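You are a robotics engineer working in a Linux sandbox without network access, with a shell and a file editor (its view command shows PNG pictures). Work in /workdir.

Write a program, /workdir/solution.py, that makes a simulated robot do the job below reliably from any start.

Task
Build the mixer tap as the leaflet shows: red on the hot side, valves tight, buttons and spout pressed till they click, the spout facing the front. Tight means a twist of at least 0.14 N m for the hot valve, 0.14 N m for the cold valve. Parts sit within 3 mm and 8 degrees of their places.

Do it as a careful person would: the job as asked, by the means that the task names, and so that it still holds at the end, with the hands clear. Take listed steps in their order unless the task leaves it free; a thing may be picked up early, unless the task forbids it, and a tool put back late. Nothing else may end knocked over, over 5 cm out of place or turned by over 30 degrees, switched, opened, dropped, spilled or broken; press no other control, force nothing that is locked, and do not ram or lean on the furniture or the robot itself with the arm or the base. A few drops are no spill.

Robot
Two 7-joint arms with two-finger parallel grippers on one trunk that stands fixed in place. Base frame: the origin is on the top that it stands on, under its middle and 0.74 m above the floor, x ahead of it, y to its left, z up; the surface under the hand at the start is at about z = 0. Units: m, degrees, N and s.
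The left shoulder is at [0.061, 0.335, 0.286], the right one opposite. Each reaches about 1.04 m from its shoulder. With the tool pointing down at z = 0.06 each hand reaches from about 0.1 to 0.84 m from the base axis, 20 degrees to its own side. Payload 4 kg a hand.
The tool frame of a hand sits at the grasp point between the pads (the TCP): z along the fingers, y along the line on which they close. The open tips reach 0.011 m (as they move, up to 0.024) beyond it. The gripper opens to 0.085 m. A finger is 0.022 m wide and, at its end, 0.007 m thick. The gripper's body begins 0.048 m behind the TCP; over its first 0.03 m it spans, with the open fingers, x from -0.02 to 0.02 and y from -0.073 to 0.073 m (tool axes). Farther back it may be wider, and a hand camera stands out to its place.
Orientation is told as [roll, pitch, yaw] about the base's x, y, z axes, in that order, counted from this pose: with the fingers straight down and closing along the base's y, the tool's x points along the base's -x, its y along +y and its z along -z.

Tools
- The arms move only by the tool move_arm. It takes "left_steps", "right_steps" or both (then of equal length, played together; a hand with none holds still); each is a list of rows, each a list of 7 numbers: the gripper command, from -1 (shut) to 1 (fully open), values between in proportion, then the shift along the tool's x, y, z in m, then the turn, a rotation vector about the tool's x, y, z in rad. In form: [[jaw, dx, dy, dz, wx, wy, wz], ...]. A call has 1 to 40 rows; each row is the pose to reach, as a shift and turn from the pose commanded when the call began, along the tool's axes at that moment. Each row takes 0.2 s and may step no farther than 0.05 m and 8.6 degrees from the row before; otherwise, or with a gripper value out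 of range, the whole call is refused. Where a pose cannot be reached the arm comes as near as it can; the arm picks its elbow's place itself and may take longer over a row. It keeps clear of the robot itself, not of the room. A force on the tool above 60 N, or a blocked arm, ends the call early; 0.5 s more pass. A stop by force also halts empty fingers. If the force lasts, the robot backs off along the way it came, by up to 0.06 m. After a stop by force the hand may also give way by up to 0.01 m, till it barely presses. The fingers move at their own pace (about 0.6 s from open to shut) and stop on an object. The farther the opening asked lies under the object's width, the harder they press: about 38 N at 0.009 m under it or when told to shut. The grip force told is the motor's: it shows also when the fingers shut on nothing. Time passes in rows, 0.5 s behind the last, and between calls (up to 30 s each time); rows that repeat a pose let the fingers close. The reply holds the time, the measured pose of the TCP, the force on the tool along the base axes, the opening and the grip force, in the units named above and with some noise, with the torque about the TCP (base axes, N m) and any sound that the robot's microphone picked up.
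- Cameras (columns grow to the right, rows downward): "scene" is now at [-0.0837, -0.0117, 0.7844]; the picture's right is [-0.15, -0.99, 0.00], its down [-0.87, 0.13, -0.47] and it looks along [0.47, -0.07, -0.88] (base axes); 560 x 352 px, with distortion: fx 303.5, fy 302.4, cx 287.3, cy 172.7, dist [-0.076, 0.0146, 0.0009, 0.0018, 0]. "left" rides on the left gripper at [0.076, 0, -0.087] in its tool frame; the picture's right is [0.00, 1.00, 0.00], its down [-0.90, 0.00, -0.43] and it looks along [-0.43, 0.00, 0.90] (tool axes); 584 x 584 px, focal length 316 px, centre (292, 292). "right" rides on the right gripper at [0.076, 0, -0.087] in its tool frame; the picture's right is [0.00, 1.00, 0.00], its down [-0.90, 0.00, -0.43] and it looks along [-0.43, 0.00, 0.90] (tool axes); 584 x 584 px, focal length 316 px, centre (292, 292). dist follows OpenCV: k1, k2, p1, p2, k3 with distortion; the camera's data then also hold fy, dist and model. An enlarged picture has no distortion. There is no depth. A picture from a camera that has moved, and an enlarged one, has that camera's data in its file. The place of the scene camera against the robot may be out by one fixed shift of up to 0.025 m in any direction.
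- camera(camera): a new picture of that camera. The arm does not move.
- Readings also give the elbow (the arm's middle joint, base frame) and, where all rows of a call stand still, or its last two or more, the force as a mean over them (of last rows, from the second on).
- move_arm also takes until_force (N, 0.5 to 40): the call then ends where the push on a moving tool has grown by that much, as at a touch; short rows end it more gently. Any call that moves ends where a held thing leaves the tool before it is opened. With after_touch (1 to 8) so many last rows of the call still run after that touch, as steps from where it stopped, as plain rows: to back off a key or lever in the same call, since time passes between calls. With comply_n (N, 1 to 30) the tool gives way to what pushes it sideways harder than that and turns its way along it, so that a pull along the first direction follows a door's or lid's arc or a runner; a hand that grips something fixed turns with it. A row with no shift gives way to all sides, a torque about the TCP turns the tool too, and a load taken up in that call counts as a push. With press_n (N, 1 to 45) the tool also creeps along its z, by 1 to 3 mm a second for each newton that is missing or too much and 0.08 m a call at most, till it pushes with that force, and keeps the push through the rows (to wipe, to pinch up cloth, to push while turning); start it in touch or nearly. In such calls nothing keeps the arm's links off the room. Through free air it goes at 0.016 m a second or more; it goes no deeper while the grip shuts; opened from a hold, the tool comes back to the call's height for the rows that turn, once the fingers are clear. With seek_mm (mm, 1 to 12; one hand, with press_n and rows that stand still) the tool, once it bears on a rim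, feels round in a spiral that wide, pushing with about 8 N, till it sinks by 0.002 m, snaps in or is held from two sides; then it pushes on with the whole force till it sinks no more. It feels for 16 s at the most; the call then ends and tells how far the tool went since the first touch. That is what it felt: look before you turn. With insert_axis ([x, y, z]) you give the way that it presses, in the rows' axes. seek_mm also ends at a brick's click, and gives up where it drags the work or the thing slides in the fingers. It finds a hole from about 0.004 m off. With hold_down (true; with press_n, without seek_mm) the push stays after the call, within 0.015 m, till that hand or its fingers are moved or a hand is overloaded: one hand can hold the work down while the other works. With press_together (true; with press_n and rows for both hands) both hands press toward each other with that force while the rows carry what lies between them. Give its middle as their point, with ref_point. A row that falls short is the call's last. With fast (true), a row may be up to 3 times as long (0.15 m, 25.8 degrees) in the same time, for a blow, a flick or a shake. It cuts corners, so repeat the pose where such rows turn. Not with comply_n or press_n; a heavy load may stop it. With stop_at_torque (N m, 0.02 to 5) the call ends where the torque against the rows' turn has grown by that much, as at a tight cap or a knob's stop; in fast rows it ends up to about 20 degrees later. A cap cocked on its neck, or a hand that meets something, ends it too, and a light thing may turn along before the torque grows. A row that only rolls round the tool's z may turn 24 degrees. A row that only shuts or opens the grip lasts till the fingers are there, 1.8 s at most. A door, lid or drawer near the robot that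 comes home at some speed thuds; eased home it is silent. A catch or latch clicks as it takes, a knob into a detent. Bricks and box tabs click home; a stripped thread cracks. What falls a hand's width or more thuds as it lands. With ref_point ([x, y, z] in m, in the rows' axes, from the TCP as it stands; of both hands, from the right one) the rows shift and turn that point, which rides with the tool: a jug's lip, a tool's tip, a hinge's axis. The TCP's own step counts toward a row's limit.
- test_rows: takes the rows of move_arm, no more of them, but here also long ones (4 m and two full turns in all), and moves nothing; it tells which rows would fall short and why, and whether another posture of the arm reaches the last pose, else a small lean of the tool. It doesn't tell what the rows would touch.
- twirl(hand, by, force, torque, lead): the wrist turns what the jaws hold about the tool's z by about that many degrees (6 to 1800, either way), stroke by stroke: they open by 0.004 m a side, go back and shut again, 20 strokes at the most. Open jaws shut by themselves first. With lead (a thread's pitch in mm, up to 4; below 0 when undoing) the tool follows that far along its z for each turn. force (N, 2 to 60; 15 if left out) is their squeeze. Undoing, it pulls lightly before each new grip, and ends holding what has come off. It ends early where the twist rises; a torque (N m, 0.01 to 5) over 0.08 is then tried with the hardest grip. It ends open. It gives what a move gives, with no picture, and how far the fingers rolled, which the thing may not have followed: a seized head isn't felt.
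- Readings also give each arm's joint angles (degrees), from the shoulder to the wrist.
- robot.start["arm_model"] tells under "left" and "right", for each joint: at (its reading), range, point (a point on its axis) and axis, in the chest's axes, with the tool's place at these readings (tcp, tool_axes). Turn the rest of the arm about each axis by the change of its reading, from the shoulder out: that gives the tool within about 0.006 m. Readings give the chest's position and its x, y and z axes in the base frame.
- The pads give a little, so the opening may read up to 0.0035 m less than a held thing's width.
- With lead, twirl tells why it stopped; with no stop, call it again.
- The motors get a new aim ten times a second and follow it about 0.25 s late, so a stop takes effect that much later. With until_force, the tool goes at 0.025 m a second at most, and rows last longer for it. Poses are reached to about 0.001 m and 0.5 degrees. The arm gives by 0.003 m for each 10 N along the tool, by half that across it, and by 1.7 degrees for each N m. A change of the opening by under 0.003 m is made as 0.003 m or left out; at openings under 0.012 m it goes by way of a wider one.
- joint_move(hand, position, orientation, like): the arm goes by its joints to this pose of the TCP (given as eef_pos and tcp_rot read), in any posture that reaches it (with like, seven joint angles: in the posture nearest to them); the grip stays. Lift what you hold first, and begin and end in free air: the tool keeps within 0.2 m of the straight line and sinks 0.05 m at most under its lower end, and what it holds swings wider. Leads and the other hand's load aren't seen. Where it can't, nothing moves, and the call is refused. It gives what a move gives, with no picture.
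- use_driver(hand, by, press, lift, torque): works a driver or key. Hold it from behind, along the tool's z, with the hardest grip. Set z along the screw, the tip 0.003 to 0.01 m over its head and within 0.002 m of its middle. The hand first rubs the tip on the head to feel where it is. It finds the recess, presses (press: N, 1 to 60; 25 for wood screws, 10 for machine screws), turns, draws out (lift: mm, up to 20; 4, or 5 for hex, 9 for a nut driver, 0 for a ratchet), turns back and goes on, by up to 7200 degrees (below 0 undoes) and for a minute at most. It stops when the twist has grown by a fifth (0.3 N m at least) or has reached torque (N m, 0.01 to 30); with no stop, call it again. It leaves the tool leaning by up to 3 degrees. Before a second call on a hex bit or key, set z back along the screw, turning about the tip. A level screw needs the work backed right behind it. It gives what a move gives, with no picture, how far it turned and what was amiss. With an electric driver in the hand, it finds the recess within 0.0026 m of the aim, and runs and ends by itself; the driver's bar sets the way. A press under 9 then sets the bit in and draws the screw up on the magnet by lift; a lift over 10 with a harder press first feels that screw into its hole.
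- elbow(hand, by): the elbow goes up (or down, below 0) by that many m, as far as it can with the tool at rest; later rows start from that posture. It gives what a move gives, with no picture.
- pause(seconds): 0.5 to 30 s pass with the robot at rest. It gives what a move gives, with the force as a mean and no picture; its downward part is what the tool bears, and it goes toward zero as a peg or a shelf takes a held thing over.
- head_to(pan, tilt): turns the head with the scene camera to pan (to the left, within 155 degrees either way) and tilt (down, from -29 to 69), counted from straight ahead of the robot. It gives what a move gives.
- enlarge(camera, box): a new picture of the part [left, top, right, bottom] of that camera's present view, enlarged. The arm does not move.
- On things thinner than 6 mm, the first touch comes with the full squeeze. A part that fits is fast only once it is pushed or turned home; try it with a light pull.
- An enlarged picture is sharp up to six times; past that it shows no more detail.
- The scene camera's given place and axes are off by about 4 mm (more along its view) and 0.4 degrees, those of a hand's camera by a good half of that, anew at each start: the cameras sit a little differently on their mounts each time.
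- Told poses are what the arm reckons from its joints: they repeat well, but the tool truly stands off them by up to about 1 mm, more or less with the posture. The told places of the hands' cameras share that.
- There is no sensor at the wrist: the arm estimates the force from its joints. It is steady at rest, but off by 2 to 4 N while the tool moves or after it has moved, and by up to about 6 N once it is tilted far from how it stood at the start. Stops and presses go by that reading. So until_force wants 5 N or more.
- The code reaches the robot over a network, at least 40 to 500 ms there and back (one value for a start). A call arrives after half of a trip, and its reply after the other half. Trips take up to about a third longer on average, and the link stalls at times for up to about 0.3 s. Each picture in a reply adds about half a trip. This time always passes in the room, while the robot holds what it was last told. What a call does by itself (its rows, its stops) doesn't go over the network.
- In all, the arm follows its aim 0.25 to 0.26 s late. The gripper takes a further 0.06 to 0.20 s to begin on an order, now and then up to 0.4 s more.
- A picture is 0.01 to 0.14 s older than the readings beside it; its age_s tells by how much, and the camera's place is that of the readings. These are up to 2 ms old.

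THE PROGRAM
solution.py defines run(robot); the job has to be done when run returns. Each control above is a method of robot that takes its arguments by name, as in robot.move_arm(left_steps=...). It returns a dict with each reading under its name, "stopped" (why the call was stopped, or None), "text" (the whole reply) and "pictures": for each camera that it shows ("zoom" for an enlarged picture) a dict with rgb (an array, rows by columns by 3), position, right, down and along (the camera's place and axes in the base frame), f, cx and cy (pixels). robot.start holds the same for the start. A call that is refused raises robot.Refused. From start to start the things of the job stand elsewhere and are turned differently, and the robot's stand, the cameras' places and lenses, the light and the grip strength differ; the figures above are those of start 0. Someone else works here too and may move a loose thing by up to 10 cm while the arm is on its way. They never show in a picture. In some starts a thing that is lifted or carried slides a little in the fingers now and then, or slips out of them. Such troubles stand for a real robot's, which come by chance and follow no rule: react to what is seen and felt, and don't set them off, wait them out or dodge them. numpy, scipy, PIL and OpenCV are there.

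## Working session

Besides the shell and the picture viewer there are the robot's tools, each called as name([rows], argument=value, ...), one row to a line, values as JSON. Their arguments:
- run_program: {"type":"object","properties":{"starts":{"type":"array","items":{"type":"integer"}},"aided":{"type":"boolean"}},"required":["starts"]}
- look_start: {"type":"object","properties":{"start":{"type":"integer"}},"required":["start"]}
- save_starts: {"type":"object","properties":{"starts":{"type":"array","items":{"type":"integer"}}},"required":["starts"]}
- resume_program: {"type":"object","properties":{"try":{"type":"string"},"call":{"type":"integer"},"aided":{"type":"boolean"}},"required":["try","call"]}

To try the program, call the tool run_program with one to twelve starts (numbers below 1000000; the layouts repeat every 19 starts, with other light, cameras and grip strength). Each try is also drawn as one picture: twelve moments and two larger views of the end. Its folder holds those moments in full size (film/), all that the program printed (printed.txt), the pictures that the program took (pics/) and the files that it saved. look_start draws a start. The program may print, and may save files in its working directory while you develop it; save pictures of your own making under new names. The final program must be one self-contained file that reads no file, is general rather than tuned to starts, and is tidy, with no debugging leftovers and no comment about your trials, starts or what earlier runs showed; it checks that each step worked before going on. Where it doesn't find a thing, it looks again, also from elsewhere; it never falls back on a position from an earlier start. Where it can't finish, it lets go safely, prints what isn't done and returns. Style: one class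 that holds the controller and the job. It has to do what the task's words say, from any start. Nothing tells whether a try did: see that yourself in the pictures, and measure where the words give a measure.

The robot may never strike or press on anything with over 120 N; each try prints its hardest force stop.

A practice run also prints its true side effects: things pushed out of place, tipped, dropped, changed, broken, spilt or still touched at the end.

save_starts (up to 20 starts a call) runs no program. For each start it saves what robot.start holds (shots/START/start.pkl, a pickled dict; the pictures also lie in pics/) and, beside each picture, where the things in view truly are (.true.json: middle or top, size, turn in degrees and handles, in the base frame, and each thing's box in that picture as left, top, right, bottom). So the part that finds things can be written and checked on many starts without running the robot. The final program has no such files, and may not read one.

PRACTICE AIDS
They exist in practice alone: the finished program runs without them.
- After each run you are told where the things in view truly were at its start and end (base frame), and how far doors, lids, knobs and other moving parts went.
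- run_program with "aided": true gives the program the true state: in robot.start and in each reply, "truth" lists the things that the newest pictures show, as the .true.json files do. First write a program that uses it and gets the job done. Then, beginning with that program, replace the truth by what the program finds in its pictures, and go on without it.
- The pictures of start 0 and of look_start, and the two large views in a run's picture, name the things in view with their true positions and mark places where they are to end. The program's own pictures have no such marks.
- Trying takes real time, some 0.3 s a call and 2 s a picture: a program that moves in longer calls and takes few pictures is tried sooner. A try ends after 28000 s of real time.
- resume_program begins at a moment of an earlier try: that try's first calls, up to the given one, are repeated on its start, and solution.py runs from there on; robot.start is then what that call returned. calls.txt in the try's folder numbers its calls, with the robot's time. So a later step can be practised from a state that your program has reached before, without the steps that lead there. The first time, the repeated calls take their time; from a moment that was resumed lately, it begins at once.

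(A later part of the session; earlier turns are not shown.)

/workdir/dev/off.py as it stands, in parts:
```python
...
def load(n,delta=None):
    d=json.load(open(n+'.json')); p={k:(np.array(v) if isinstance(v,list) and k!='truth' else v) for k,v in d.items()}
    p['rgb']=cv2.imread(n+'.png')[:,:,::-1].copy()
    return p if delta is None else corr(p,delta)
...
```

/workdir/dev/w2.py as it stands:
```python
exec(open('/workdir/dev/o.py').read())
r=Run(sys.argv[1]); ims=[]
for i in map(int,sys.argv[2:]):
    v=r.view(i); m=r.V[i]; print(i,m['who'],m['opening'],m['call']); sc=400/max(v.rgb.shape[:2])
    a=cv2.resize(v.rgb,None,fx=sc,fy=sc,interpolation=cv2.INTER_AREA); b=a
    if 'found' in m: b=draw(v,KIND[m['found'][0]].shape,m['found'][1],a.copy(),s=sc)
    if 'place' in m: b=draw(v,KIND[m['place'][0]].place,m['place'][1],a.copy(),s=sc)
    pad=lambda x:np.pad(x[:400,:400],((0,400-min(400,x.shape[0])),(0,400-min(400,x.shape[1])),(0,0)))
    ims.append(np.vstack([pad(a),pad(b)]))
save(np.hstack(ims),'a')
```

```bash
cd /workdir && cat runs/013_start8/log.txt | cut -c1-170 | awk 'NR<260'
```

```text
[   9.7 c5 cpu1] bench [314.7  98.5  -1.6] t0.1 h-0 leaflet 0.025 seen 0.56
[  32.7 c17 cpu2] calibrated right [316.   90.7   0. ] t0.0 h-0 mount [ 0.1  0.5  0.7  3.9 -1.5 -0.5] drift [-0.4  0.4  0.5] hot 1
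[  64.1 c31 cpu2] calibrated left [315.   90.2   0.1] t0.0 h0 mount [ 0.   0.2  3.9 -4.   1.4 -3.6] drift [-0.6  0.3 -0.2] hot 1
[  64.1 c31 cpu2] == hot washer
[  69.3 c41 cpu16] search
      look#18x1 washer seen 0.91 [289.6 275.   21. ] t0.0 h0 | err [-0.4  0.   0. ] true tilt 0 yaw -90.0
        feel  [ 0.2  0.2 -1. ] 0.2
        feel  [-0.4 -0.5  0.9] 0.5
        feel  [ 0.4  0.2 -0.6] 0.2
[ 101.6 c48 cpu17] grasped washer left lean -10 cost 15.0 opening 0.0332 tool [292.1 272.5  43.8] t9.7 h135
        feel  [0.2 0.4 0.2] 0.1
      hold#19 moved 4.7 seen [0.71, 0.47, 0.59, 0.71] d [-0.6 -0.  -2.2] tilt 8.3 spin 0.0 | err [-0.4 -0.6  0.7] true tilt 9 yaw -90.0
      hold#20 moved 0.1 seen [0.72, 0.72, 0.68, 0.57] d [-0.1 -0.   0.1] tilt 0.1 spin -0.0 | err [-0.3 -0.4  0.4] true tilt 0 yaw -76.0
      place#21 [0.82] [0.1 0. ]
      gap 73.4 [-29.5  18.4] [0.4, -0.5, -0.9]
        feel  [-0.1  0.3  0.3] 0.6
      hold#22 moved 0.1 seen [0.69, 0.54, 0.52, 0.56] d [0.1 0.1 0. ] tilt 0.1 spin -0.0 | err [-0.2  0.2  0.4] true tilt 1 yaw -75.0
        feel  [ 0.2 -0.1 -0.2] 0.4
        feel  [ 0.7 -0.1  0. ] 0.3
        feel TOUCH [ 0.3 -0.3  8.7] 0.2
      gap 4.7 [ 0.3 -0.3] [2.8, -1.2, -0.9]
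        feel TOUCH [0.8 1.1 7.5] 0.1
      gap 3.5 [1.1 0.9] [2.7, -1.7, 0.5]
[ 137.8 c63 cpu17]      {'press_n': 10, 'seek_mm': 4} went [ 6.7  3.2 -0.5] 3.0 [0.03, 0.09, -0.06]
      gap 3.0 [7.7 4.2] [0.4, 2.1, 6.8]
        feel TOUCH [-0.2  0.   6.9] 0.2
      gap 3.0 [7.4 4.2] [0.5, -0.7, 1.4]
      look#23x1 washer seen 0.63 [319.  164.7  67.7] t0.0 h0 | err [-23.  -11.3  16.7] true tilt 57 yaw -63.0
      look#24x1 washer seen 0.67 [314.9 165.1  68.2] t0.0 h0 | err [-27.1 -10.9  17.2] true tilt 57 yaw -63.0
      look#25x1 washer seen 0.65 [317.3 168.2  67.6] t3.7 h0 | err [-24.8  -7.8  16.6] true tilt 57 yaw -63.0
hot washer: it is not where it was expected
[ 151.3 c73 cpu18] dump 6 locate < locate < inspect < install < install < persist
[ 154.9 c75 cpu18] == hot washer
[ 158.0 c85 cpu33] search
      look#35x1 washer seen 0.87 [290.3 -94.6  21. ] t0.0 h-0 | err [0.4 0.4 0. ] true tilt 0 yaw -90.0
        feel  [-0.3 -0.   0.6] 0.1
        feel  [ 0.2  0.3 -0.3] 0.1
        feel  [-0.5 -0.3  0.2] 0.4
[ 190.3 c92 cpu33] grasped washer right lean 0 cost 0.0 opening 0.034 tool [290.7 -95.3  44.7] t0.4 h-90
        feel  [-0.1  0.1  0.3] 0.1
      hold#36 moved 4.5 seen [0.73, 0.43, 0.71, 0.61] d [-0.3  0.3 -2.2] tilt 7.6 spin 0.0 | err [-0.1  0.5  0.1] true tilt 8 yaw -105.0
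      hold#37 moved 0.1 seen [0.76, 0.62, 0.74, 0.77] d [-0.1  0.1  0.1] tilt 0.1 spin -0.0 | err [-0.1  0.3 -0.1] true tilt 1 yaw -105.0
      place#38 [0.91] [-0.9 -0.3]
      gap 73.9 [ -7.7 -33.2] [-0.4, 2.4, -0.4]
        feel  [0.3 0.3 0.3] 0.4
      hold#39 moved 0.1 seen [0.73, 0.59, 0.61, 0.73] d [-0. -0. -0.] tilt 0.2 spin 0.0 | err [-0.3  0.8 -0.9] true tilt 0 yaw -105.0
        feel  [0.4 0.5 0. ] 0.4
        feel  [-0.  -0.9 -0.4] 0.4
        feel TOUCH [ 0.7 -0.2  5.9] 0.3
      gap 1.9 [ 0.7 -0.4] [0.0, -0.5, 0.7]
      look#40x1 washer seen 0.81 [315.8 166.4  66.7] t0.0 h-0 | err [0.8 1.4 0.7] true tilt 0 yaw -105.0
[ 213.4 c108 cpu34]    done hot washer [ 0.2 -0.1  0.7] t0.0 h0
[ 213.4 c108 cpu34] == cold washer
      look#41x1 washer seen 0.38 [293.8 259.2  30.2] t43.0 h-128 | err [-22.2  93.1 -36.4] true tilt 0 yaw -105.0
      look#42x1 washer seen 0.48 [292.2 274.5  22.1] t18.9 h0 | err [-22.1 109.6 -44. ] true tilt 0 yaw -105.0
      look#43x1 washer seen 0.40 [288.4 276.3  23.7] t14.1 h0 | err [-26.3 111.6 -42.3] true tilt 0 yaw -105.0
cold washer: it is not where it was expected
[ 235.6 c118 cpu36] dump 7 locate < locate < take < fetch < install < install < persist
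[ 239.4 c120 cpu36] == cold washer
[ 242.7 c130 cpu46] search
      look#53x1 washer seen 0.42 [289.3 -94.2  21. ] t0.0 h-0 | err [ -25.7 -259.2  -45. ] true tilt 0 yaw -105.0
      look#54x1 washer seen 0.34 [298.  -94.9  29.8] t0.0 h-0 | err [ -17.  -259.9  -36.2] true tilt 0 yaw -105.0
      look#55x1 washer seen 0.40 [290.1 -92.   21. ] t0.0 h-0 | err [ -24.9 -257.   -45. ] true tilt 0 yaw -105.0
cold washer: it is not where it was expected
[ 273.2 c139 cpu47] dump 7 locate < locate < take < fetch < install < install < persist
[ 277.0 c141 cpu47] == cold washer
[ 280.9 c151 cpu58] search
      look#65x1 washer seen 0.24 [ 254. -237.   12.] t0.0 h0 | err [ -61. -402.  -54.] true tilt 0 yaw -105.0
      look#66x1 washer seen 0.14 [ 257.2 -237.7   12. ] t0.0 h0 | err [ -57.8 -402.7  -54. ] true tilt 0 yaw -105.0
      look#67x1 washer seen 0.12 [ 281.  -263.7   12. ] t0.0 h0 | err [ -34.  -428.7  -54. ] true tilt 0 yaw -105.0
cold washer: it is not where it was expected
[ 326.5 c167 cpu61] dump 7 locate < locate < take < fetch < install < install < persist
[ 330.4 c169 cpu61] == cold washer
[ 334.8 c179 cpu75] search
      look#77x1 washer seen 0.18 [281.   -4.5  44.6] t44.0 h151 | err [ -35.3 -169.   -22. ] true tilt 0 yaw -105.0
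      look#78x1 washer seen 0.19 [286.5 -19.4  40.7] t18.2 h79 | err [ -28.2 -183.8  -25.4] true tilt 0 yaw -105.0
      look#79x1 washer seen 0.16 [280.9 -21.4  48. ] t0.0 h-0 | err [ -34.  -186.4  -18. ] true tilt 0 yaw -105.0
cold washer: it is not where it was expected
[ 370.0 c188 cpu77] dump 7 locate < locate < take < fetch < install < install < persist
[ 373.9 c190 cpu77] == cold washer
[ 377.7 c200 cpu90] search
      look#89x1 washer seen 0.22 [559.4 197.4   8.8] t34.9 h-166 | err [183.4  11.9 -12.5] true tilt 33 yaw -74.0
      look#90x1 washer seen 0.21 [569.5 230.7   0. ] t0.0 h0 | err [194.5  45.7 -21. ] true tilt 33 yaw -74.0
      look#91x1 washer seen 0.24 [554.6 210.5  -0.5] t15.1 h0 | err [179.3  25.9 -21.6] true tilt 33 yaw -74.0
cold washer: it is not where it was expected
[ 409.7 c209 cpu92] dump 7 locate < locate < take < fetch < install < install < persist
[ 413.5 c211 cpu92] == cold washer
[ 418.6 c221 cpu105] search
      look#101x1 washer seen 0.10 [ 239.3 -482.5    0. ] t0.0 h0 | err [ -75.7 -647.5  -66. ] true tilt 0 yaw -105.0
      look#102x1 washer seen 0.08 [ 237.  -448.1   12.5] t62.7 h60 | err [ -77.  -611.6  -54.6] true tilt 0 yaw -105.0
      look#103x1 washer seen 0.07 [ 239.2 -483.4    0. ] t0.0 h0 | err [ -75.8 -648.4  -66. ] true tilt 0 yaw -105.0
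cold washer: it is not where it was expected
[ 451.4 c230 cpu107] dump 7 locate < locate < take < fetch < install < install < persist
[ 455.3 c232 cpu107] == cold washer
[ 460.6 c242 cpu119] search
[ 480.1 c245 cpu120] search
      look#114x1 washer seen 0.87 [373.6 184.6  22.3] t32.4 h2 | err [-0.3 -0.3  0.9] true tilt 33 yaw -74.0
      look#115x1 washer seen 0.89 [374.  185.1  21.8] t32.1 h1 | err [0.  0.1 0.5] true tilt 33 yaw -74.0
      look#115x2 washer seen 0.88 [373.8 185.   20.4] t31.9 h2 | err [-0.1  0.1 -0.9] true tilt 33 yaw -74.0
        feel  [-0.2  0.3  0.9] 0.2
        feel  [ 0.3  0.5 -0.5] 0.2
        feel  [-0.5 -0.   0.1] 0.4
[ 498.6 c255 cpu121] grasped washer left lean 0 cost 0.0 opening 0.0328 tool [386.  185.2  40.1] t31.9 h1
        feel  [-0.4 -0.3 -0.6] 0.0
      hold#116 moved 2.5 seen [0.79, 0.72, 0.77, 0.6] d [-0.1 -0.2 -1.7] tilt 2.7 spin 0.0 | err [-0.5  0.9  0.6] true tilt 3 yaw -105.0
      place#117 [0.85] [-0.5 -0. ]
      gap 75.4 [ 30.9 -18.1] [0.7, 0.6, -2.9]
        feel  [-0.  -0.   0.1] 0.3
      hold#118 moved 0.3 seen [0.8, 0.8, 0.67, 0.77] d [ 0.  -0.2 -0.2] tilt 0.2 spin 0.0 | err [-0.3  0.7  0.8] true tilt 1 yaw -104.0
        feel  [ 0.  -0.2 -0.2] 0.3
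        feel  [0.4 0.1 1. ] 0.5
        feel TOUCH [0.  0.4 5.6] 0.3
      gap 1.6 [-0.   0.5] [2.3, -0.7, 0.6]
      look#119x1 washer seen 0.89 [314.8  14.7  67.7] t0.0 h0 | err [-0.2  0.7  1.7] true tilt 0 yaw -105.0
      look#120x1 washer seen 0.81 [315.7  15.3  70.4] t0.0 h0 | err [0.7 1.3 4.4] true tilt 0 yaw -105.0
      look#120x2 washer seen 0.77 [315.   14.7  67.2] t0.0 h0 | err [0.1 0.7 1.2] true tilt 0 yaw -105.0
[ 523.8 c272 cpu122]    done cold washer [0.3 0.4 1.1] t0.0 h-0
[ 523.8 c272 cpu122] == cold valve
      look#121x1 valve seen 0.76 [365.2 -94.7  14.5] t0.0 h-0 | err [0.2 0.3 0.1] true tilt 0 yaw -90.0
        feel  [ 0.   0.2 -0.2] 0.3
        feel  [-0.4  0.   0.3] 0.3
        feel  [ 0.1  0.4 -0.1] 0.5
[ 540.4 c280 cpu123] grasped valve right lean 0 cost 0.0 opening 0.0276 tool [365.7 -94.9  58.1] t0.3 h-60
        feel  [0.1 0.1 0.3] 0.1
      hold#122 moved 1.1 seen [0.84, 0.84, 0.78, 0.81] d [-0.   0.1  0.7] tilt 1.3 spin -0.0 | err [ 0.2  0.3 -0.4] true tilt 0 yaw -90.0
      place#123 [0.83] [1.2 0.1]
      gap 77.7 [ 16.  -29.6] [-1.1, 0.0, -1.1]
        feel  [ 0.7 -0.2 -0.1] 0.1
      hold#124 moved 0.2 seen [0.77, 0.77, 0.71, 0.58] d [-0.1  0.1 -0. ] tilt 0.1 spin 0.0 | err [ 0.  -0.2 -0.6] true tilt 1 yaw -90.0
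        feel  [0.  0.5 0.5] 0.3
        feel  [ 0.  -0.4  0.3] 0.3
        feel TOUCH [-1.1 -0.2  8. ] 0.3
      gap -0.5 [-1.2 -0.1] [-1.5, 2.1, -0.1]
[ 623.5 c292 cpu123]     fingers rolled: 1000.0
[ 647.0 c293 cpu123]     fingers rolled: 72.0
[ 647.0 c293 cpu123]     stopped twirl the twist at the wrist rose to the torque asked for
[ 651.9 c296 cpu123]     stopped move_arm stopped in row 3 (right hand): the torque grew by the amount asked; the commanded pose is 
[ 651.9 c296 cpu123]      {'stop_at_torque': 0.3} went [ 0.   0.  -0.1] 3.1 [0.02, -0.07, 0.1]
  TQ free [(np.float64(172.8), 0.16), (np.float64(170.2), 0.14), (np.float64(172.9), 0.12), (np.float64(176.0), 0.12), (np.float64(179.1), 0.1), (np.float64(176.0), 0.11)
  TQ loosen [(np.float64(175.3), -0.19), (np.float64(178.3), -0.22), (np.float64(-178.4), -0.22), (np.float64(-175.6), -0.19), (np.float64(-172.4), -0.09), (np.float64(-1
  TQ tighten [((np.float64(-152.0), 0.18), [(-55.0, 0.088)]), ((np.float64(-154.9), 0.08), [(-58.0, 0.088)]), ((np.float64(-157.9), 0.08), [(-61.0, 0.088)]), ((np.float64
  TQ end [(-90.0, 0.088)]
      look#125x1 valve seen 0.79 [315.5  15.3  56. ] t0.0 h-0 | err [ 0.5  1.3 -0.4] true tilt 0 yaw -90.0
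[ 714.8 c334 cpu124]    done cold valve [-0.4  0.7 -0.5] t0.0 h-0
[ 714.8 c334 cpu124] == hot valve
      look#126x1 valve seen 0.79 [364.6 275.2  14.5] t0.0 h0 | err [-0.4  0.2  0.1] true tilt 0 yaw -90.0
        feel  [ 0.6 -0.2 -0.6] 0.2
        feel  [0.3 0.2 0.8] 0.4
        feel  [-0.2 -0.1  0. ] 0.5
[ 738.4 c343 cpu124] grasped valve left lean 0 cost 0.0 opening 0.0276 tool [364.4 275.1  58.1] t0.1 h59
        feel  [0.1 0.  0.5] 0.1
      hold#127 moved 1.2 seen [0.84, 0.84, 0.79, 0.64] d [-0.   0.   0.9] tilt 1.2 spin -0.0 | err [-0.8  0.6 -0.5] true tilt 0 yaw -90.0
      place#128 [0.84] [ 0.3 -0.1]
      gap 77.6 [17.  29.8] [2.2, 0.2, -4.3]
        feel  [-0.  0.  0.] 0.3
      hold#129 moved 0.2 seen [0.77, 0.76, 0.62, 0.61] d [-0.   0.2  0. ] tilt 0.1 spin -0.0 | err [-0.3  0.4 -0.1] true tilt 1 yaw -90.0
        feel  [0.2 0.9 0.3] 0.3
        feel  [-0.1 -0.8  0.1] 0.3
        feel TOUCH [-0.1 -0.4  7.4] 0.2
      gap -1.1 [-0.2 -0.4] [0.8, -0.3, 0.2]
[ 819.3 c355 cpu125]     fingers rolled: 870.0
[ 855.1 c356 cpu125]     fingers rolled: 193.0
[ 855.1 c356 cpu125]     stopped twirl the twist at the wrist rose to the torque asked for
[ 859.7 c359 cpu125]     stopped move_arm stopped in row 3 (left hand): the torque grew by the amount asked; the commanded pose is n
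[ 859.7 c359 cpu125]      {'stop_at_torque': 0.3} went [ 0.   0.  -0.1] 2.0 [-0.13, 0.03, -0.03]
      look#130x1 valve seen 0.81 [315.  166.2  57. ] t0.0 h0 | err [-0.   0.2  0.6] true tilt 0 yaw -87.0
[ 862.9 c362 cpu125]    done hot valve [0.1 0.  0.4] t0.0 h0
[ 862.9 c362 cpu125] == hot cover
      look#131x1 cover seen 0.74 [361.6 367.1  12. ] t0.0 h-0 | err [-0.4  0.1 -0.5] true tilt 0 yaw -51.0
        feel  [-0.8  0.3  0.5] 0.1
        feel  [ 0.5 -0.5  0. ] 0.1
        feel  [ 0.1 -0.2  0.2] 0.3
[ 878.3 c370 cpu125] grasped cover left lean 0 cost 0.0 opening 0.046 tool [361.4 366.9  50.6] t0.2 h119
        feel  [ 1.  -0.1  0.8] 0.0
      hold#132 moved 1.2 seen [0.7, 0.7, 0.69, 0.69] d [-0.   0.2 -0.8] tilt 0.8 spin -0.0 | err [-0.4 -0.   0.5] true tilt 0 yaw -110.0
      place#133 [0.89] [0.2 0.4]
      gap 92.8 [17.7 30.8] [0.5, -1.6, -3.8]
        feel  [0.2 0.4 0.3] 0.2
      hold#134 moved 0.2 seen [0.72, 0.72, 0.72, 0.71] d [-0.1  0.  -0.1] tilt 0.1 spin -0.0 | err [-0.8  0.4  0.7] true tilt 1 yaw -111.0
        feel  [ 0.2 -0.2 -0.1] 0.2
        feel  [0.5 0.3 0.4] 0.4
        feel TOUCH [-0.7 -0.   5.7] 0.2
      gap 1.7 [-0.7  0. ] [0.4, 0.8, -0.9]
      look#135x1 cover seen 0.59 [314.7 166.5  48.5] t0.0 h0 | err [-0.3 -0.5 -0. ] true tilt 0 yaw -111.0
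[ 900.2 c384 cpu126]    done hot cover [-0.4 -0.   0.4] t0.0 h-0
[ 900.2 c384 cpu126] == cold cover
      look#136x1 cover seen 0.69 [ 298.3 -169.5   12. ] t0.0 h-0 | err [ 0.3  0.5 -0.5] true tilt 0 yaw -177.0
        feel  [-0.6 -1.1 -0.3] 0.4
        feel  [0.3 0.7 0.3] 0.4
        feel  [ 0.  -0.5  0.1] 0.3
[ 919.1 c392 cpu127] grasped cover right lean 0 cost 0.0 opening 0.0468 tool [ 297.9 -169.8   51.4] t0.4 h-105
        feel  [ 0.1  0.4 -0.1] 0.0
      hold#137 moved 1.0 seen [0.71, 0.71, 0.7, 0.44] d [-0.  -0.6 -0.5] tilt 0.5 spin 0.0 | err [-0.2  0.8  0.7] true tilt 0 yaw 168.0
      place#138 [0.89] [-0.4  0. ]
      gap 92.2 [-17.7 -30. ] [0.3, -1.8, -1.2]
        feel  [ 0.6  0.6 -0.2] 0.2
      hold#139 moved 0.2 seen [0.66, 0.64, 0.66, 0.66] d [-0.1 -0.  -0.1] tilt 0.1 spin 0.0 | err [-0.2  0.9  0.6] true tilt 1 yaw 168.0
        feel  [-0.5 -0.4 -0. ] 0.3
        feel  [-0.1  0.3 -0.2] 0.3
        feel TOUCH [-0.2 -0.2  4.4] 0.5
      gap 0.4 [ 0.  -0.4] [-1.0, 1.8, -0.1]
      look#140x1 cover seen 0.66 [315.5  14.2  47.8] t0.0 h-15 | err [ 0.5  1.1 -0.7] true tilt 0 yaw 168.0
[ 940.9 c406 cpu128]    done cold cover [ 0.  -0.4 -0.2] t0.0 h-15
[ 940.9 c406 cpu128] == cold handle
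      look#141x1 handle seen 0.66 [ 471.5 -241.5   11.9] t0.0 h154 | err [ 0.5  0.5 -0.1] true tilt 0 yaw 64.0
        feel  [-0.3  1.2 -0.4] 0.0
        feel  [ 0.2 -1.   0.4] 0.0
        feel  [-0.3  0.2 -0. ] 0.0
[ 955.4 c414 cpu128] grasped handle right lean 0 cost 0.0 opening 0.036 tool [ 471.2 -241.2   37.8] t0.0 h-161
        feel  [-0.2  0.   0.4] 0.0
      hold#142 moved 1.0 seen [0.7, 0.71, 0.66, 0.7] d [-0.2 -0.4  0.5] tilt 0.8 spin -0.3 | err [ 0.1  0.7 -0.1] true tilt 0 yaw 90.0
      place#143 [0.79] [ 0.3 -0.3]
      gap 44.6 [-25.4 -24.8] [-0.8, 1.2, -0.6]
        feel  [ 0.4 -0.3 -0.1] 0.2
      hold#144 moved 0.2 seen [0.67, 0.53, 0.7, 0.67] d [ 0. -0. -0.] tilt 0.3 spin 0.2 | err [ 0.3  0.8 -0.1] true tilt 1 yaw 90.0
        feel  [-0.3 -0.6 -0.1] 0.4
        feel  [0.4 0.7 0.1] 0.3
        feel TOUCH [-0.2  0.5  3.8] 0.2
      gap -0.2 [-0.3  0.5] [-0.9, 0.1, -0.4]
      look#145x1 handle seen 0.60 [315.1  13.9  93. ] t0.0 h-1 | err [-0.9 -0.1 -2. ] true tilt 0 yaw 90.0
[ 974.7 c428 cpu129]    done cold handle [-0.6 -0.3 -2. ] t0.0 h-1
[ 974.7 c428 cpu129] == hot handle
      look#146x1 handle seen 0.69 [471.7 426.4  12. ] t0.0 h11 | err [-0.3  0.4 -0. ] true tilt 0 yaw -80.0
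        feel  [-0.1 -0.1 -0.2] 0.4
        feel  [-0.5 -0.1  0.4] 0.5
        feel  [0.6 0.1 0. ] 0.3
[ 997.2 c437 cpu130] grasped handle left lean 0 cost 0.0 opening 0.036 tool [472.1 426.6  37.8] t0.2 h55
        feel  [ 0.5 -0.2 -0.1] 0.0
      hold#147 moved 0.6 seen [0.62, 0.62, 0.52, 0.45] d [-0.1 -0.1 -0. ] tilt 0.7 spin -0.6 | err [-1.   0.2  0. ] true tilt 1 yaw -90.0
      place#148 [0.79] [-0.2  0.1]
      gap 44.8 [25.2 24.6] [1.0, -0.9, -0.6]
        feel  [ 0.2  0.  -1. ] 0.3
      hold#149 moved 0.4 seen [0.6, 0.6, 0.44, 0.59] d [-0.1  0.   0.2] tilt 0.5 spin -0.2 | err [-0.4  0.1  0.1] true tilt 0 yaw -89.0
        feel  [-0.2 -0.3  0.6] 0.5
        feel  [-0.1  0.   0.4] 0.1
        feel TOUCH [-0.4 -0.4  4.6] 0.1
      gap 0.6 [-0.4 -0.4] [0.3, -0.9, -1.2]
      look#150x1 handle seen 0.64 [315.3 166.6  94. ] t0.0 h1 | err [ 0.3  0.6 -1. ] true tilt 0 yaw -89.0
[1016.3 c451 cpu131]    done hot handle [ 0.5 -0.  -1.1] t0.0 h1
[1016.3 c451 cpu131] == hot button
      look#151x1 button seen 0.87 [452.6 328.2  12. ] t0.0 h-0 | err [-0.4  0.2  0. ] true tilt 0 yaw -98.0
        feel  [-0.7  0.1 -0.5] 0.3
        feel  [0.4 0.4 0.6] 0.4
        feel  [-0.3 -0.7 -0.1] 0.2
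[1029.1 c458 cpu132] grasped button left lean 0 cost 0.0 opening 0.0208 tool [452.7 327.4  37.6] t0.3 h89
        feel  [-0.1  0.1  0.4] 0.0
      hold#152 moved 0.4 seen [0.63, 0.51, 0.48, 0.54] d [ 0.1 -0.3 -0. ] tilt 0.6 spin -0.0 | err [-1.   0.3  0.2] true tilt 0 yaw -128.0
      place#153 [0.63] [-0.  -0.4]
      gap 24.6 [18.4 31.1] [1.5, 0.4, -3.6]
        feel  [ 0.4 -0.2  0. ] 0.4
      hold#154 moved 0.8 seen [0.6, 0.4, 0.36, 0.6] d [-0.2  0.2 -0.7] tilt 0.2 spin 0.0 | err [-0.6 -0.2  0.2] true tilt 1 yaw -128.0
        feel  [-0.6  0.2  0.4] 0.3
        feel  [-0.   0.2 -0.1] 0.3
[1042.8 c469 cpu132]     heard: snap
        feel TOUCH [-0.2 -0.1  3.9] 0.4
      gap -1.6 [-0.3 -0.2] [-1.7, -1.6, -0.1]
      look#155x1 button seen 0.83 [314.7 166.2 114. ] t0.0 h0 | err [-0.3  0.2 -0. ] true tilt 0 yaw -129.0
[1045.9 c472 cpu132]    done hot button [-0.1 -0.1 -0.1] t0.0 h-0
[1045.9 c472 cpu132] == cold button
```

View /workdir/start0/pics/000_scene.png

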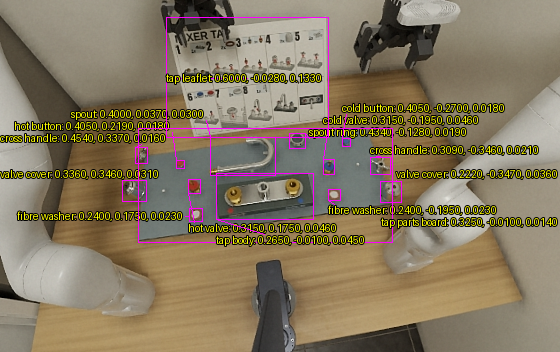

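```bash
cd /workdir && ls runs/013_start8 | head -30; python3 - <<'E'
import json
d=json.load(open('shots/0/pics/000_scene.true.json'))
for t in (d if isinstance(d,list) else d.get('things',d)): print(json.dumps(t)[:260])
E
grep -h -A14 "grasped spout\|grasped button" runs/013_start8/log.txt runs/013_start16/log.txt | grep -v "feel  " | cut -c1-170
```

```text
calls.txt
film
film.png
log.pkl
log.txt
pics
printed.txt
solution.py
state118.pkl
state139.pkl
state167.pkl
state188.pkl
state209.pkl
state230.pkl
state73.pkl
{"name": "fibre washer", "centre": [0.24, 0.175, 0.023], "size": [0.034, 0.034, 0.004], "yaw": -90.0, "tilt": 0, "foot_top_z": [0.021, 0.025], "box": [189, 208, 202, 221]}
{"name": "valve cover", "centre": [0.336, 0.346, 0.031], "size": [0.047, 0.047, 0.047], "yaw": -148.0, "tilt": 24, "foot_top_z": [-0.004, 0.065], "box": [122, 180, 146, 201]}
{"name": "cross handle", "centre": [0.454, 0.337, 0.016], "size": [0.057, 0.057, 0.018], "yaw": -164.0, "tilt": 45, "foot_top_z": [-0.019, 0.05], "box": [135, 147, 147, 163]}
{"name": "fibre washer", "centre": [0.24, -0.195, 0.023], "size": [0.034, 0.034, 0.004], "yaw": -90.0, "tilt": 0, "foot_top_z": [0.021, 0.025], "box": [328, 189, 340, 200]}
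{"name": "valve cover", "centre": [0.222, -0.347, 0.036], "size": [0.047, 0.047, 0.047], "yaw": 136.0, "tilt": 0, "foot_top_z": [0.012, 0.059], "box": [380, 181, 401, 202]}
{"name": "cross handle", "centre": [0.309, -0.346, 0.021], "size": [0.057, 0.057, 0.018], "yaw": -36.0, "tilt": 0, "foot_top_z": [0.012, 0.03], "box": [370, 157, 390, 174]}
{"name": "spout ring", "centre": [0.434, -0.128, 0.019], "size": [0.048, 0.048, 0.014], "yaw": -75.0, "tilt": 0, "foot_top_z": [0.012, 0.026], "box": [289, 133, 305, 148]}
{"name": "hot valve", "centre": [0.315, 0.175, 0.046], "size": [0.03, 0.03, 0.063], "yaw": -90.0, "tilt": 0, "foot_top_z": [0.014, 0.077], "box": [188, 179, 200, 193]}
{"name": "hot button", "centre": [0.405, 0.219, 0.018], "size": [0.021, 0.021, 0.012], "yaw": 5.0, "tilt": 0, "foot_top_z": [0.012, 0.024], "box": [176, 160, 184, 168]}
{"name": "cold valve", "centre": [0.315, -0.195, 0.046], "size": [0.03, 0.03, 0.063], "yaw": -90.0, "tilt": 0, "foot_top_z": [0.014, 0.077], "box": [323, 159, 334, 174]}
{"name": "cold button", "centre": [0.405, -0.27, 0.018], "size": [0.021, 0.021, 0.012], "yaw": -90.0, "tilt": 0, "foot_top_z": [0.012, 0.024], "box": [342, 138, 350, 146]}
{"name": "spout", "centre": [0.4, 0.037, 0.03], "size": [0.027, 0.114, 0.19], "yaw": 20.0, "tilt": 90, "foot_top_z": [0.016, 0.044], "box": [210, 137, 275, 175]}
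{"name": "tap leaflet", "centre": [0.6, -0.028, 0.133], "size": [0.42, 0.193, 0.265], "yaw": -90.0, "tilt": 0, "foot_top_z": [0.0, 0.265], "box": [166, 17, 328, 137]}
{"name": "tap parts board", "centre": [0.325, -0.01, 0.014], "size": [0.68, 0.26, 0.028], "yaw": -90.0, "tilt": 0, "foot_top_z": [0.0, 0.028], "box": [138, 128, 392, 242]}
{"name": "tap body", "centre": [0.265, -0.01, 0.045], "size": [0.25, 0.09, 0.066], "yaw": -90.0, "tilt": 0, "foot_top_z": [0.012, 0.078], "box": [216, 173, 313, 219]}
[1029.1 c458 cpu132] grasped button left lean 0 cost 0.0 opening 0.0208 tool [452.7 327.4  37.6] t0.3 h89
      hold#152 moved 0.4 seen [0.63, 0.51, 0.48, 0.54] d [ 0.1 -0.3 -0. ] tilt 0.6 spin -0.0 | err [-1.   0.3  0.2] true tilt 0 yaw -128.0
      place#153 [0.63] [-0.  -0.4]
      gap 24.6 [18.4 31.1] [1.5, 0.4, -3.6]
      hold#154 moved 0.8 seen [0.6, 0.4, 0.36, 0.6] d [-0.2  0.2 -0.7] tilt 0.2 spin 0.0 | err [-0.6 -0.2  0.2] true tilt 1 yaw -128.0
[1042.8 c469 cpu132]     heard: snap
        feel TOUCH [-0.2 -0.1  3.9] 0.4
      gap -1.6 [-0.3 -0.2] [-1.7, -1.6, -0.1]
      look#155x1 button seen 0.83 [314.7 166.2 114. ] t0.0 h0 | err [-0.3  0.2 -0. ] true tilt 0 yaw -129.0
[1045.9 c472 cpu132]    done hot button [-0.1 -0.1 -0.1] t0.0 h-0
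[1045.9 c472 cpu132] == cold button
--
[1065.0 c481 cpu132] grasped button right lean 0 cost 0.0 opening 0.0208 tool [ 463.9 -142.3   38. ] t0.4 h-61
      hold#157 moved 0.5 seen [0.66, 0.52, 0.35, 0.54] d [ 0.2  0.4 -0.2] tilt 0.4 spin -0.0 | err [0.6 0.6 0. ] true tilt 0 yaw 49.0
      place#158 [0.55] [ 0.6 -0.1]
      gap 25.2 [ 24.3 -24.6] [-1.1, 2.2, -0.7]
      hold#159 moved 0.3 seen [0.66, 0.43, 0.49, 0.52] d [-0.2  0.1 -0.2] tilt 0.2 spin 0.0 | err [0.7 0.2 0.4] true tilt 1 yaw 49.0
[1079.2 c492 cpu133]     heard: snap
        feel TOUCH [-1.1  0.2  3.7] 0.4
      gap -1.8 [-1.1  0.2] [-1.3, 1.1, 0.6]
      look#160x1 button seen 0.74 [315.3  14.4 113.8] t0.0 h14 | err [ 0.3  0.4 -0.2] true tilt 0 yaw 48.0
[1082.2 c495 cpu133]    done cold button [-1.   0.3 -0.2] t0.0 h15
[1082.2 c495 cpu133] == ring
--
[1143.8 c530 cpu136] grasped spout left lean 40 cost 60.0 opening 0.0196 tool [410.3 139.1  38.3] t48.1 h87
      hold#169 moved 0.0 seen [0.22, 0.05, 0.1, 0.09] d [0. 0. 0.] tilt 0.0 spin 0.0 | err [-1.1  1.2 -3.5] true tilt 1 yaw -91.0
      place#170 [0.05] [0. 0.]
      gap 82.1 [ -1.2 -26.6] [1.1, -0.5, -2.6]
      hold#171 moved 0.0 seen [0.19, 0.11, 0.09, 0.04] d [0. 0. 0.] tilt 0.0 spin 0.0 | err [-0.7  1.6 -2.8] true tilt 0 yaw -91.0
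        feel TOUCH [-0.2  0.8  3.7] 0.3
      gap -2.3 [-0.3  0.6] [-0.6, -1.5, -0.9]
[1175.5 c544 cpu137]     heard: snap
[1175.5 c544 cpu137]      {'press_n': 20} went [-0.1  0.8 -1.6] 0.4 [0.21, -0.14, -0.03]
      look#172x1 spout seen 0.56 [319.4  89.1  57.9] t2.6 h-1 | err [ 0.3  0.1 -2. ] true tilt 0 yaw -91.0
[1179.8 c547 cpu137]    done spout [ 4.5 -1.1  1.8] t2.6 h-1
--
[ 727.1 c315 cpu43] grasped button left lean 0 cost 0.0 opening 0.0208 tool [405.9 249.3  37.1] t0.2 h75
      hold#67 moved 0.5 seen [0.71, 0.61, 0.71, 0.49] d [ 0.2 -0.4 -0.1] tilt 0.4 spin -0.0 | err [ 0.8 -0.3  0.1] true tilt 0 yaw -120.0
      place#68 [0.56] [ 0.3 -0.2]
      gap 24.5 [24.8 24.8] [-0.3, 0.6, -0.1]
      hold#69 moved 0.2 seen [0.65, 0.58, 0.65, 0.5] d [-0.1 -0.  -0. ] tilt 0.3 spin -0.0 | err [ 1.2 -0.6 -0.7] true tilt 1 yaw -120.0
        feel TOUCH [-0.2 -0.1  3.9] 0.4
      gap -1.6 [-0.1  0. ] [-1.1, 0.0, 0.9]
[ 741.9 c327 cpu43]     heard: snap
[ 741.9 c327 cpu43]      {'press_n': 20} went [ 0.2  0.4 -2.8] 0.4 [0.04, -0.13, 0.08]
      look#70x1 button seen 0.76 [265.7  65.4 113.8] t0.0 h-30 | err [ 0.7 -0.6 -0.2] true tilt 0 yaw -120.0
[ 745.0 c330 cpu43]    done hot button [-0.5  0.5 -0.1] t0.0 h-30
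--
[ 762.4 c340 cpu44] grasped button right lean 0 cost 0.0 opening 0.0208 tool [ 405.1 -270.7   38. ] t0.3 h-105
      hold#73 moved 0.8 seen [0.72, 0.55, 0.59, 0.5] d [-0.2 -0.3 -0.6] tilt 0.6 spin 0.0 | err [-0.7 -0.1  0.2] true tilt 0 yaw -45.0
      place#74 [0.6] [-0.9  0.3]
      gap 24.6 [ 18.1 -30.1] [-0.6, 0.2, -0.9]
      hold#75 moved 0.2 seen [0.71, 0.56, 0.57, 0.48] d [ 0.  -0.1 -0. ] tilt 0.3 spin -0.0 | err [-0.2 -0.2  0.4] true tilt 1 yaw -45.0
[ 774.6 c351 cpu44]     heard: snap
        feel TOUCH [0.2 0.5 3.9] 0.3
      gap -1.6 [0.2 0.4] [-0.9, 1.4, -0.8]
      look#76x1 button seen 0.74 [264.9 -86.4 113.6] t0.0 h45 | err [-0.1 -0.4 -0.4] true tilt 0 yaw -45.0
[ 777.3 c354 cpu44]    done cold button [ 0.5  0.6 -0.4] t0.0 h45
[ 777.3 c354 cpu44] == ring
--
[ 840.7 c392 cpu47] grasped spout right lean -50 cost 125.0 opening 0.0195 tool [356.8  35.5  41.1] t43.4 h-88
      hold#85 moved 1.7 seen [0.43, 0.43, 0.06, 0.04] d [ 0.2 -0.   0.3] tilt 0.3 spin -1.7 | err [ 1.  -2.  -3.4] true tilt 1 yaw -78.0
      place#85 [] [0. 0.]
      gap 82.5 [-7.5 20.7] [-0.1, 2.4, -1.8]
      hold#86 moved 1.0 seen [0.39, 0.21, 0.22, 0.05] d [ 0.2  0.1 -0.1] tilt 0.1 spin 0.8 | err [ 0.5 -2.  -3.7] true tilt 1 yaw -76.0
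        feel TOUCH [-0.4  0.1  4.5] 0.5
      gap -1.4 [-0.3  0.5] [-1.6, 2.7, 0.4]
[ 868.4 c404 cpu48]     heard: snap
[ 868.4 c404 cpu48]      {'press_n': 20} went [-0.2  2.4 -2. ] 0.6 [0.1, 0.2, -0.01]
      look#87x1 spout seen 0.21 [263.5  -7.8  55.1] t0.0 h26 | err [ 1.7 -6.6 -2.8] true tilt 0 yaw -77.0
      look#88x1 spout seen 0.48 [266.   -4.1  54.3] t2.1 h14 | err [ 0.3  1.9 -4.5] true tilt 0 yaw -77.0
--
[ 917.0 c429 cpu51] grasped spout left lean -32 cost 48.0 opening 0.0191 tool [265.   -8.6 149.1] t31.7 h109
[ 918.4 c430 cpu51]      {'stop_at_torque': 1} went [ 0.5  0.4 -0.1] 12.6 [-0.18, 0.11, 0.01]
      look#93x1 spout seen 0.31 [264.3   0.7  50.4] t5.5 h1 | err [ 0.4 11.2 -7. ] true tilt 0 yaw -77.0
[ 924.1 c434 cpu51]     heard: pop
      look#94x1 spout seen 0.30 [267.1  -8.   56.6] t2.1 h-0 | err [ 2.5  8.7 -3. ] true tilt 3 yaw -82.0
      look#95x1 spout seen 0.16 [149.6 -58.6 141. ] t86.6 h-76 | err [11.6 22.3 -4.3] true tilt 3 yaw -82.0
spout: it is not where it was expected
[ 931.0 c440 cpu52] dump 6 locate < locate < inspect < install < install < persist
[ 931.0 c440 cpu52] == spout
[ 935.4 c450 cpu55] search
      look#105x1 spout seen 0.20 [301.8 -47.9  48.6] t85.8 h5 | err [ 41.8  61.9 -91.4] true tilt 3 yaw -82.0
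      look#106x1 spout seen 0.18 [302.5 115.8  56.5] t89.7 h2 | err [ 46.1  37.7 -93.3] true tilt 3 yaw -82.0
      look#107x1 spout seen 0.23 [165.7 117.8  69.9] t87.5 h96 | err [ 44.9 102.3 -77.1] true tilt 3 yaw -82.0
spout: it is not where it was expected
[ 953.3 c459 cpu56] dump 7 locate < locate < take < fetch < install < install < persist
```

```bash
cd /workdir && export OPENBLAS_NUM_THREADS=1 && python3 dev/w2.py 013_start8 169 170 171 172 && cp v/a.png v/b.png && python3 dev/w2.py 013_start16 85 86 87 88 && python3 -c "
import cv2,numpy as np
a=cv2.imread('v/b.png');b=cv2.imread('v/a.png');cv2.imwrite('v/a.png',np.vstack([a[400:],b[400:]]))"
```

```text
169 check_hold 0.0196 536
170 check_place 0.0196 537
171 check_hold 0.0196 540
172 locate 0.0288 547
85 check_hold 0.0191 397
86 check_hold 0.0191 400
87 locate 0.0287 407
88 locate 0.0287 411
```

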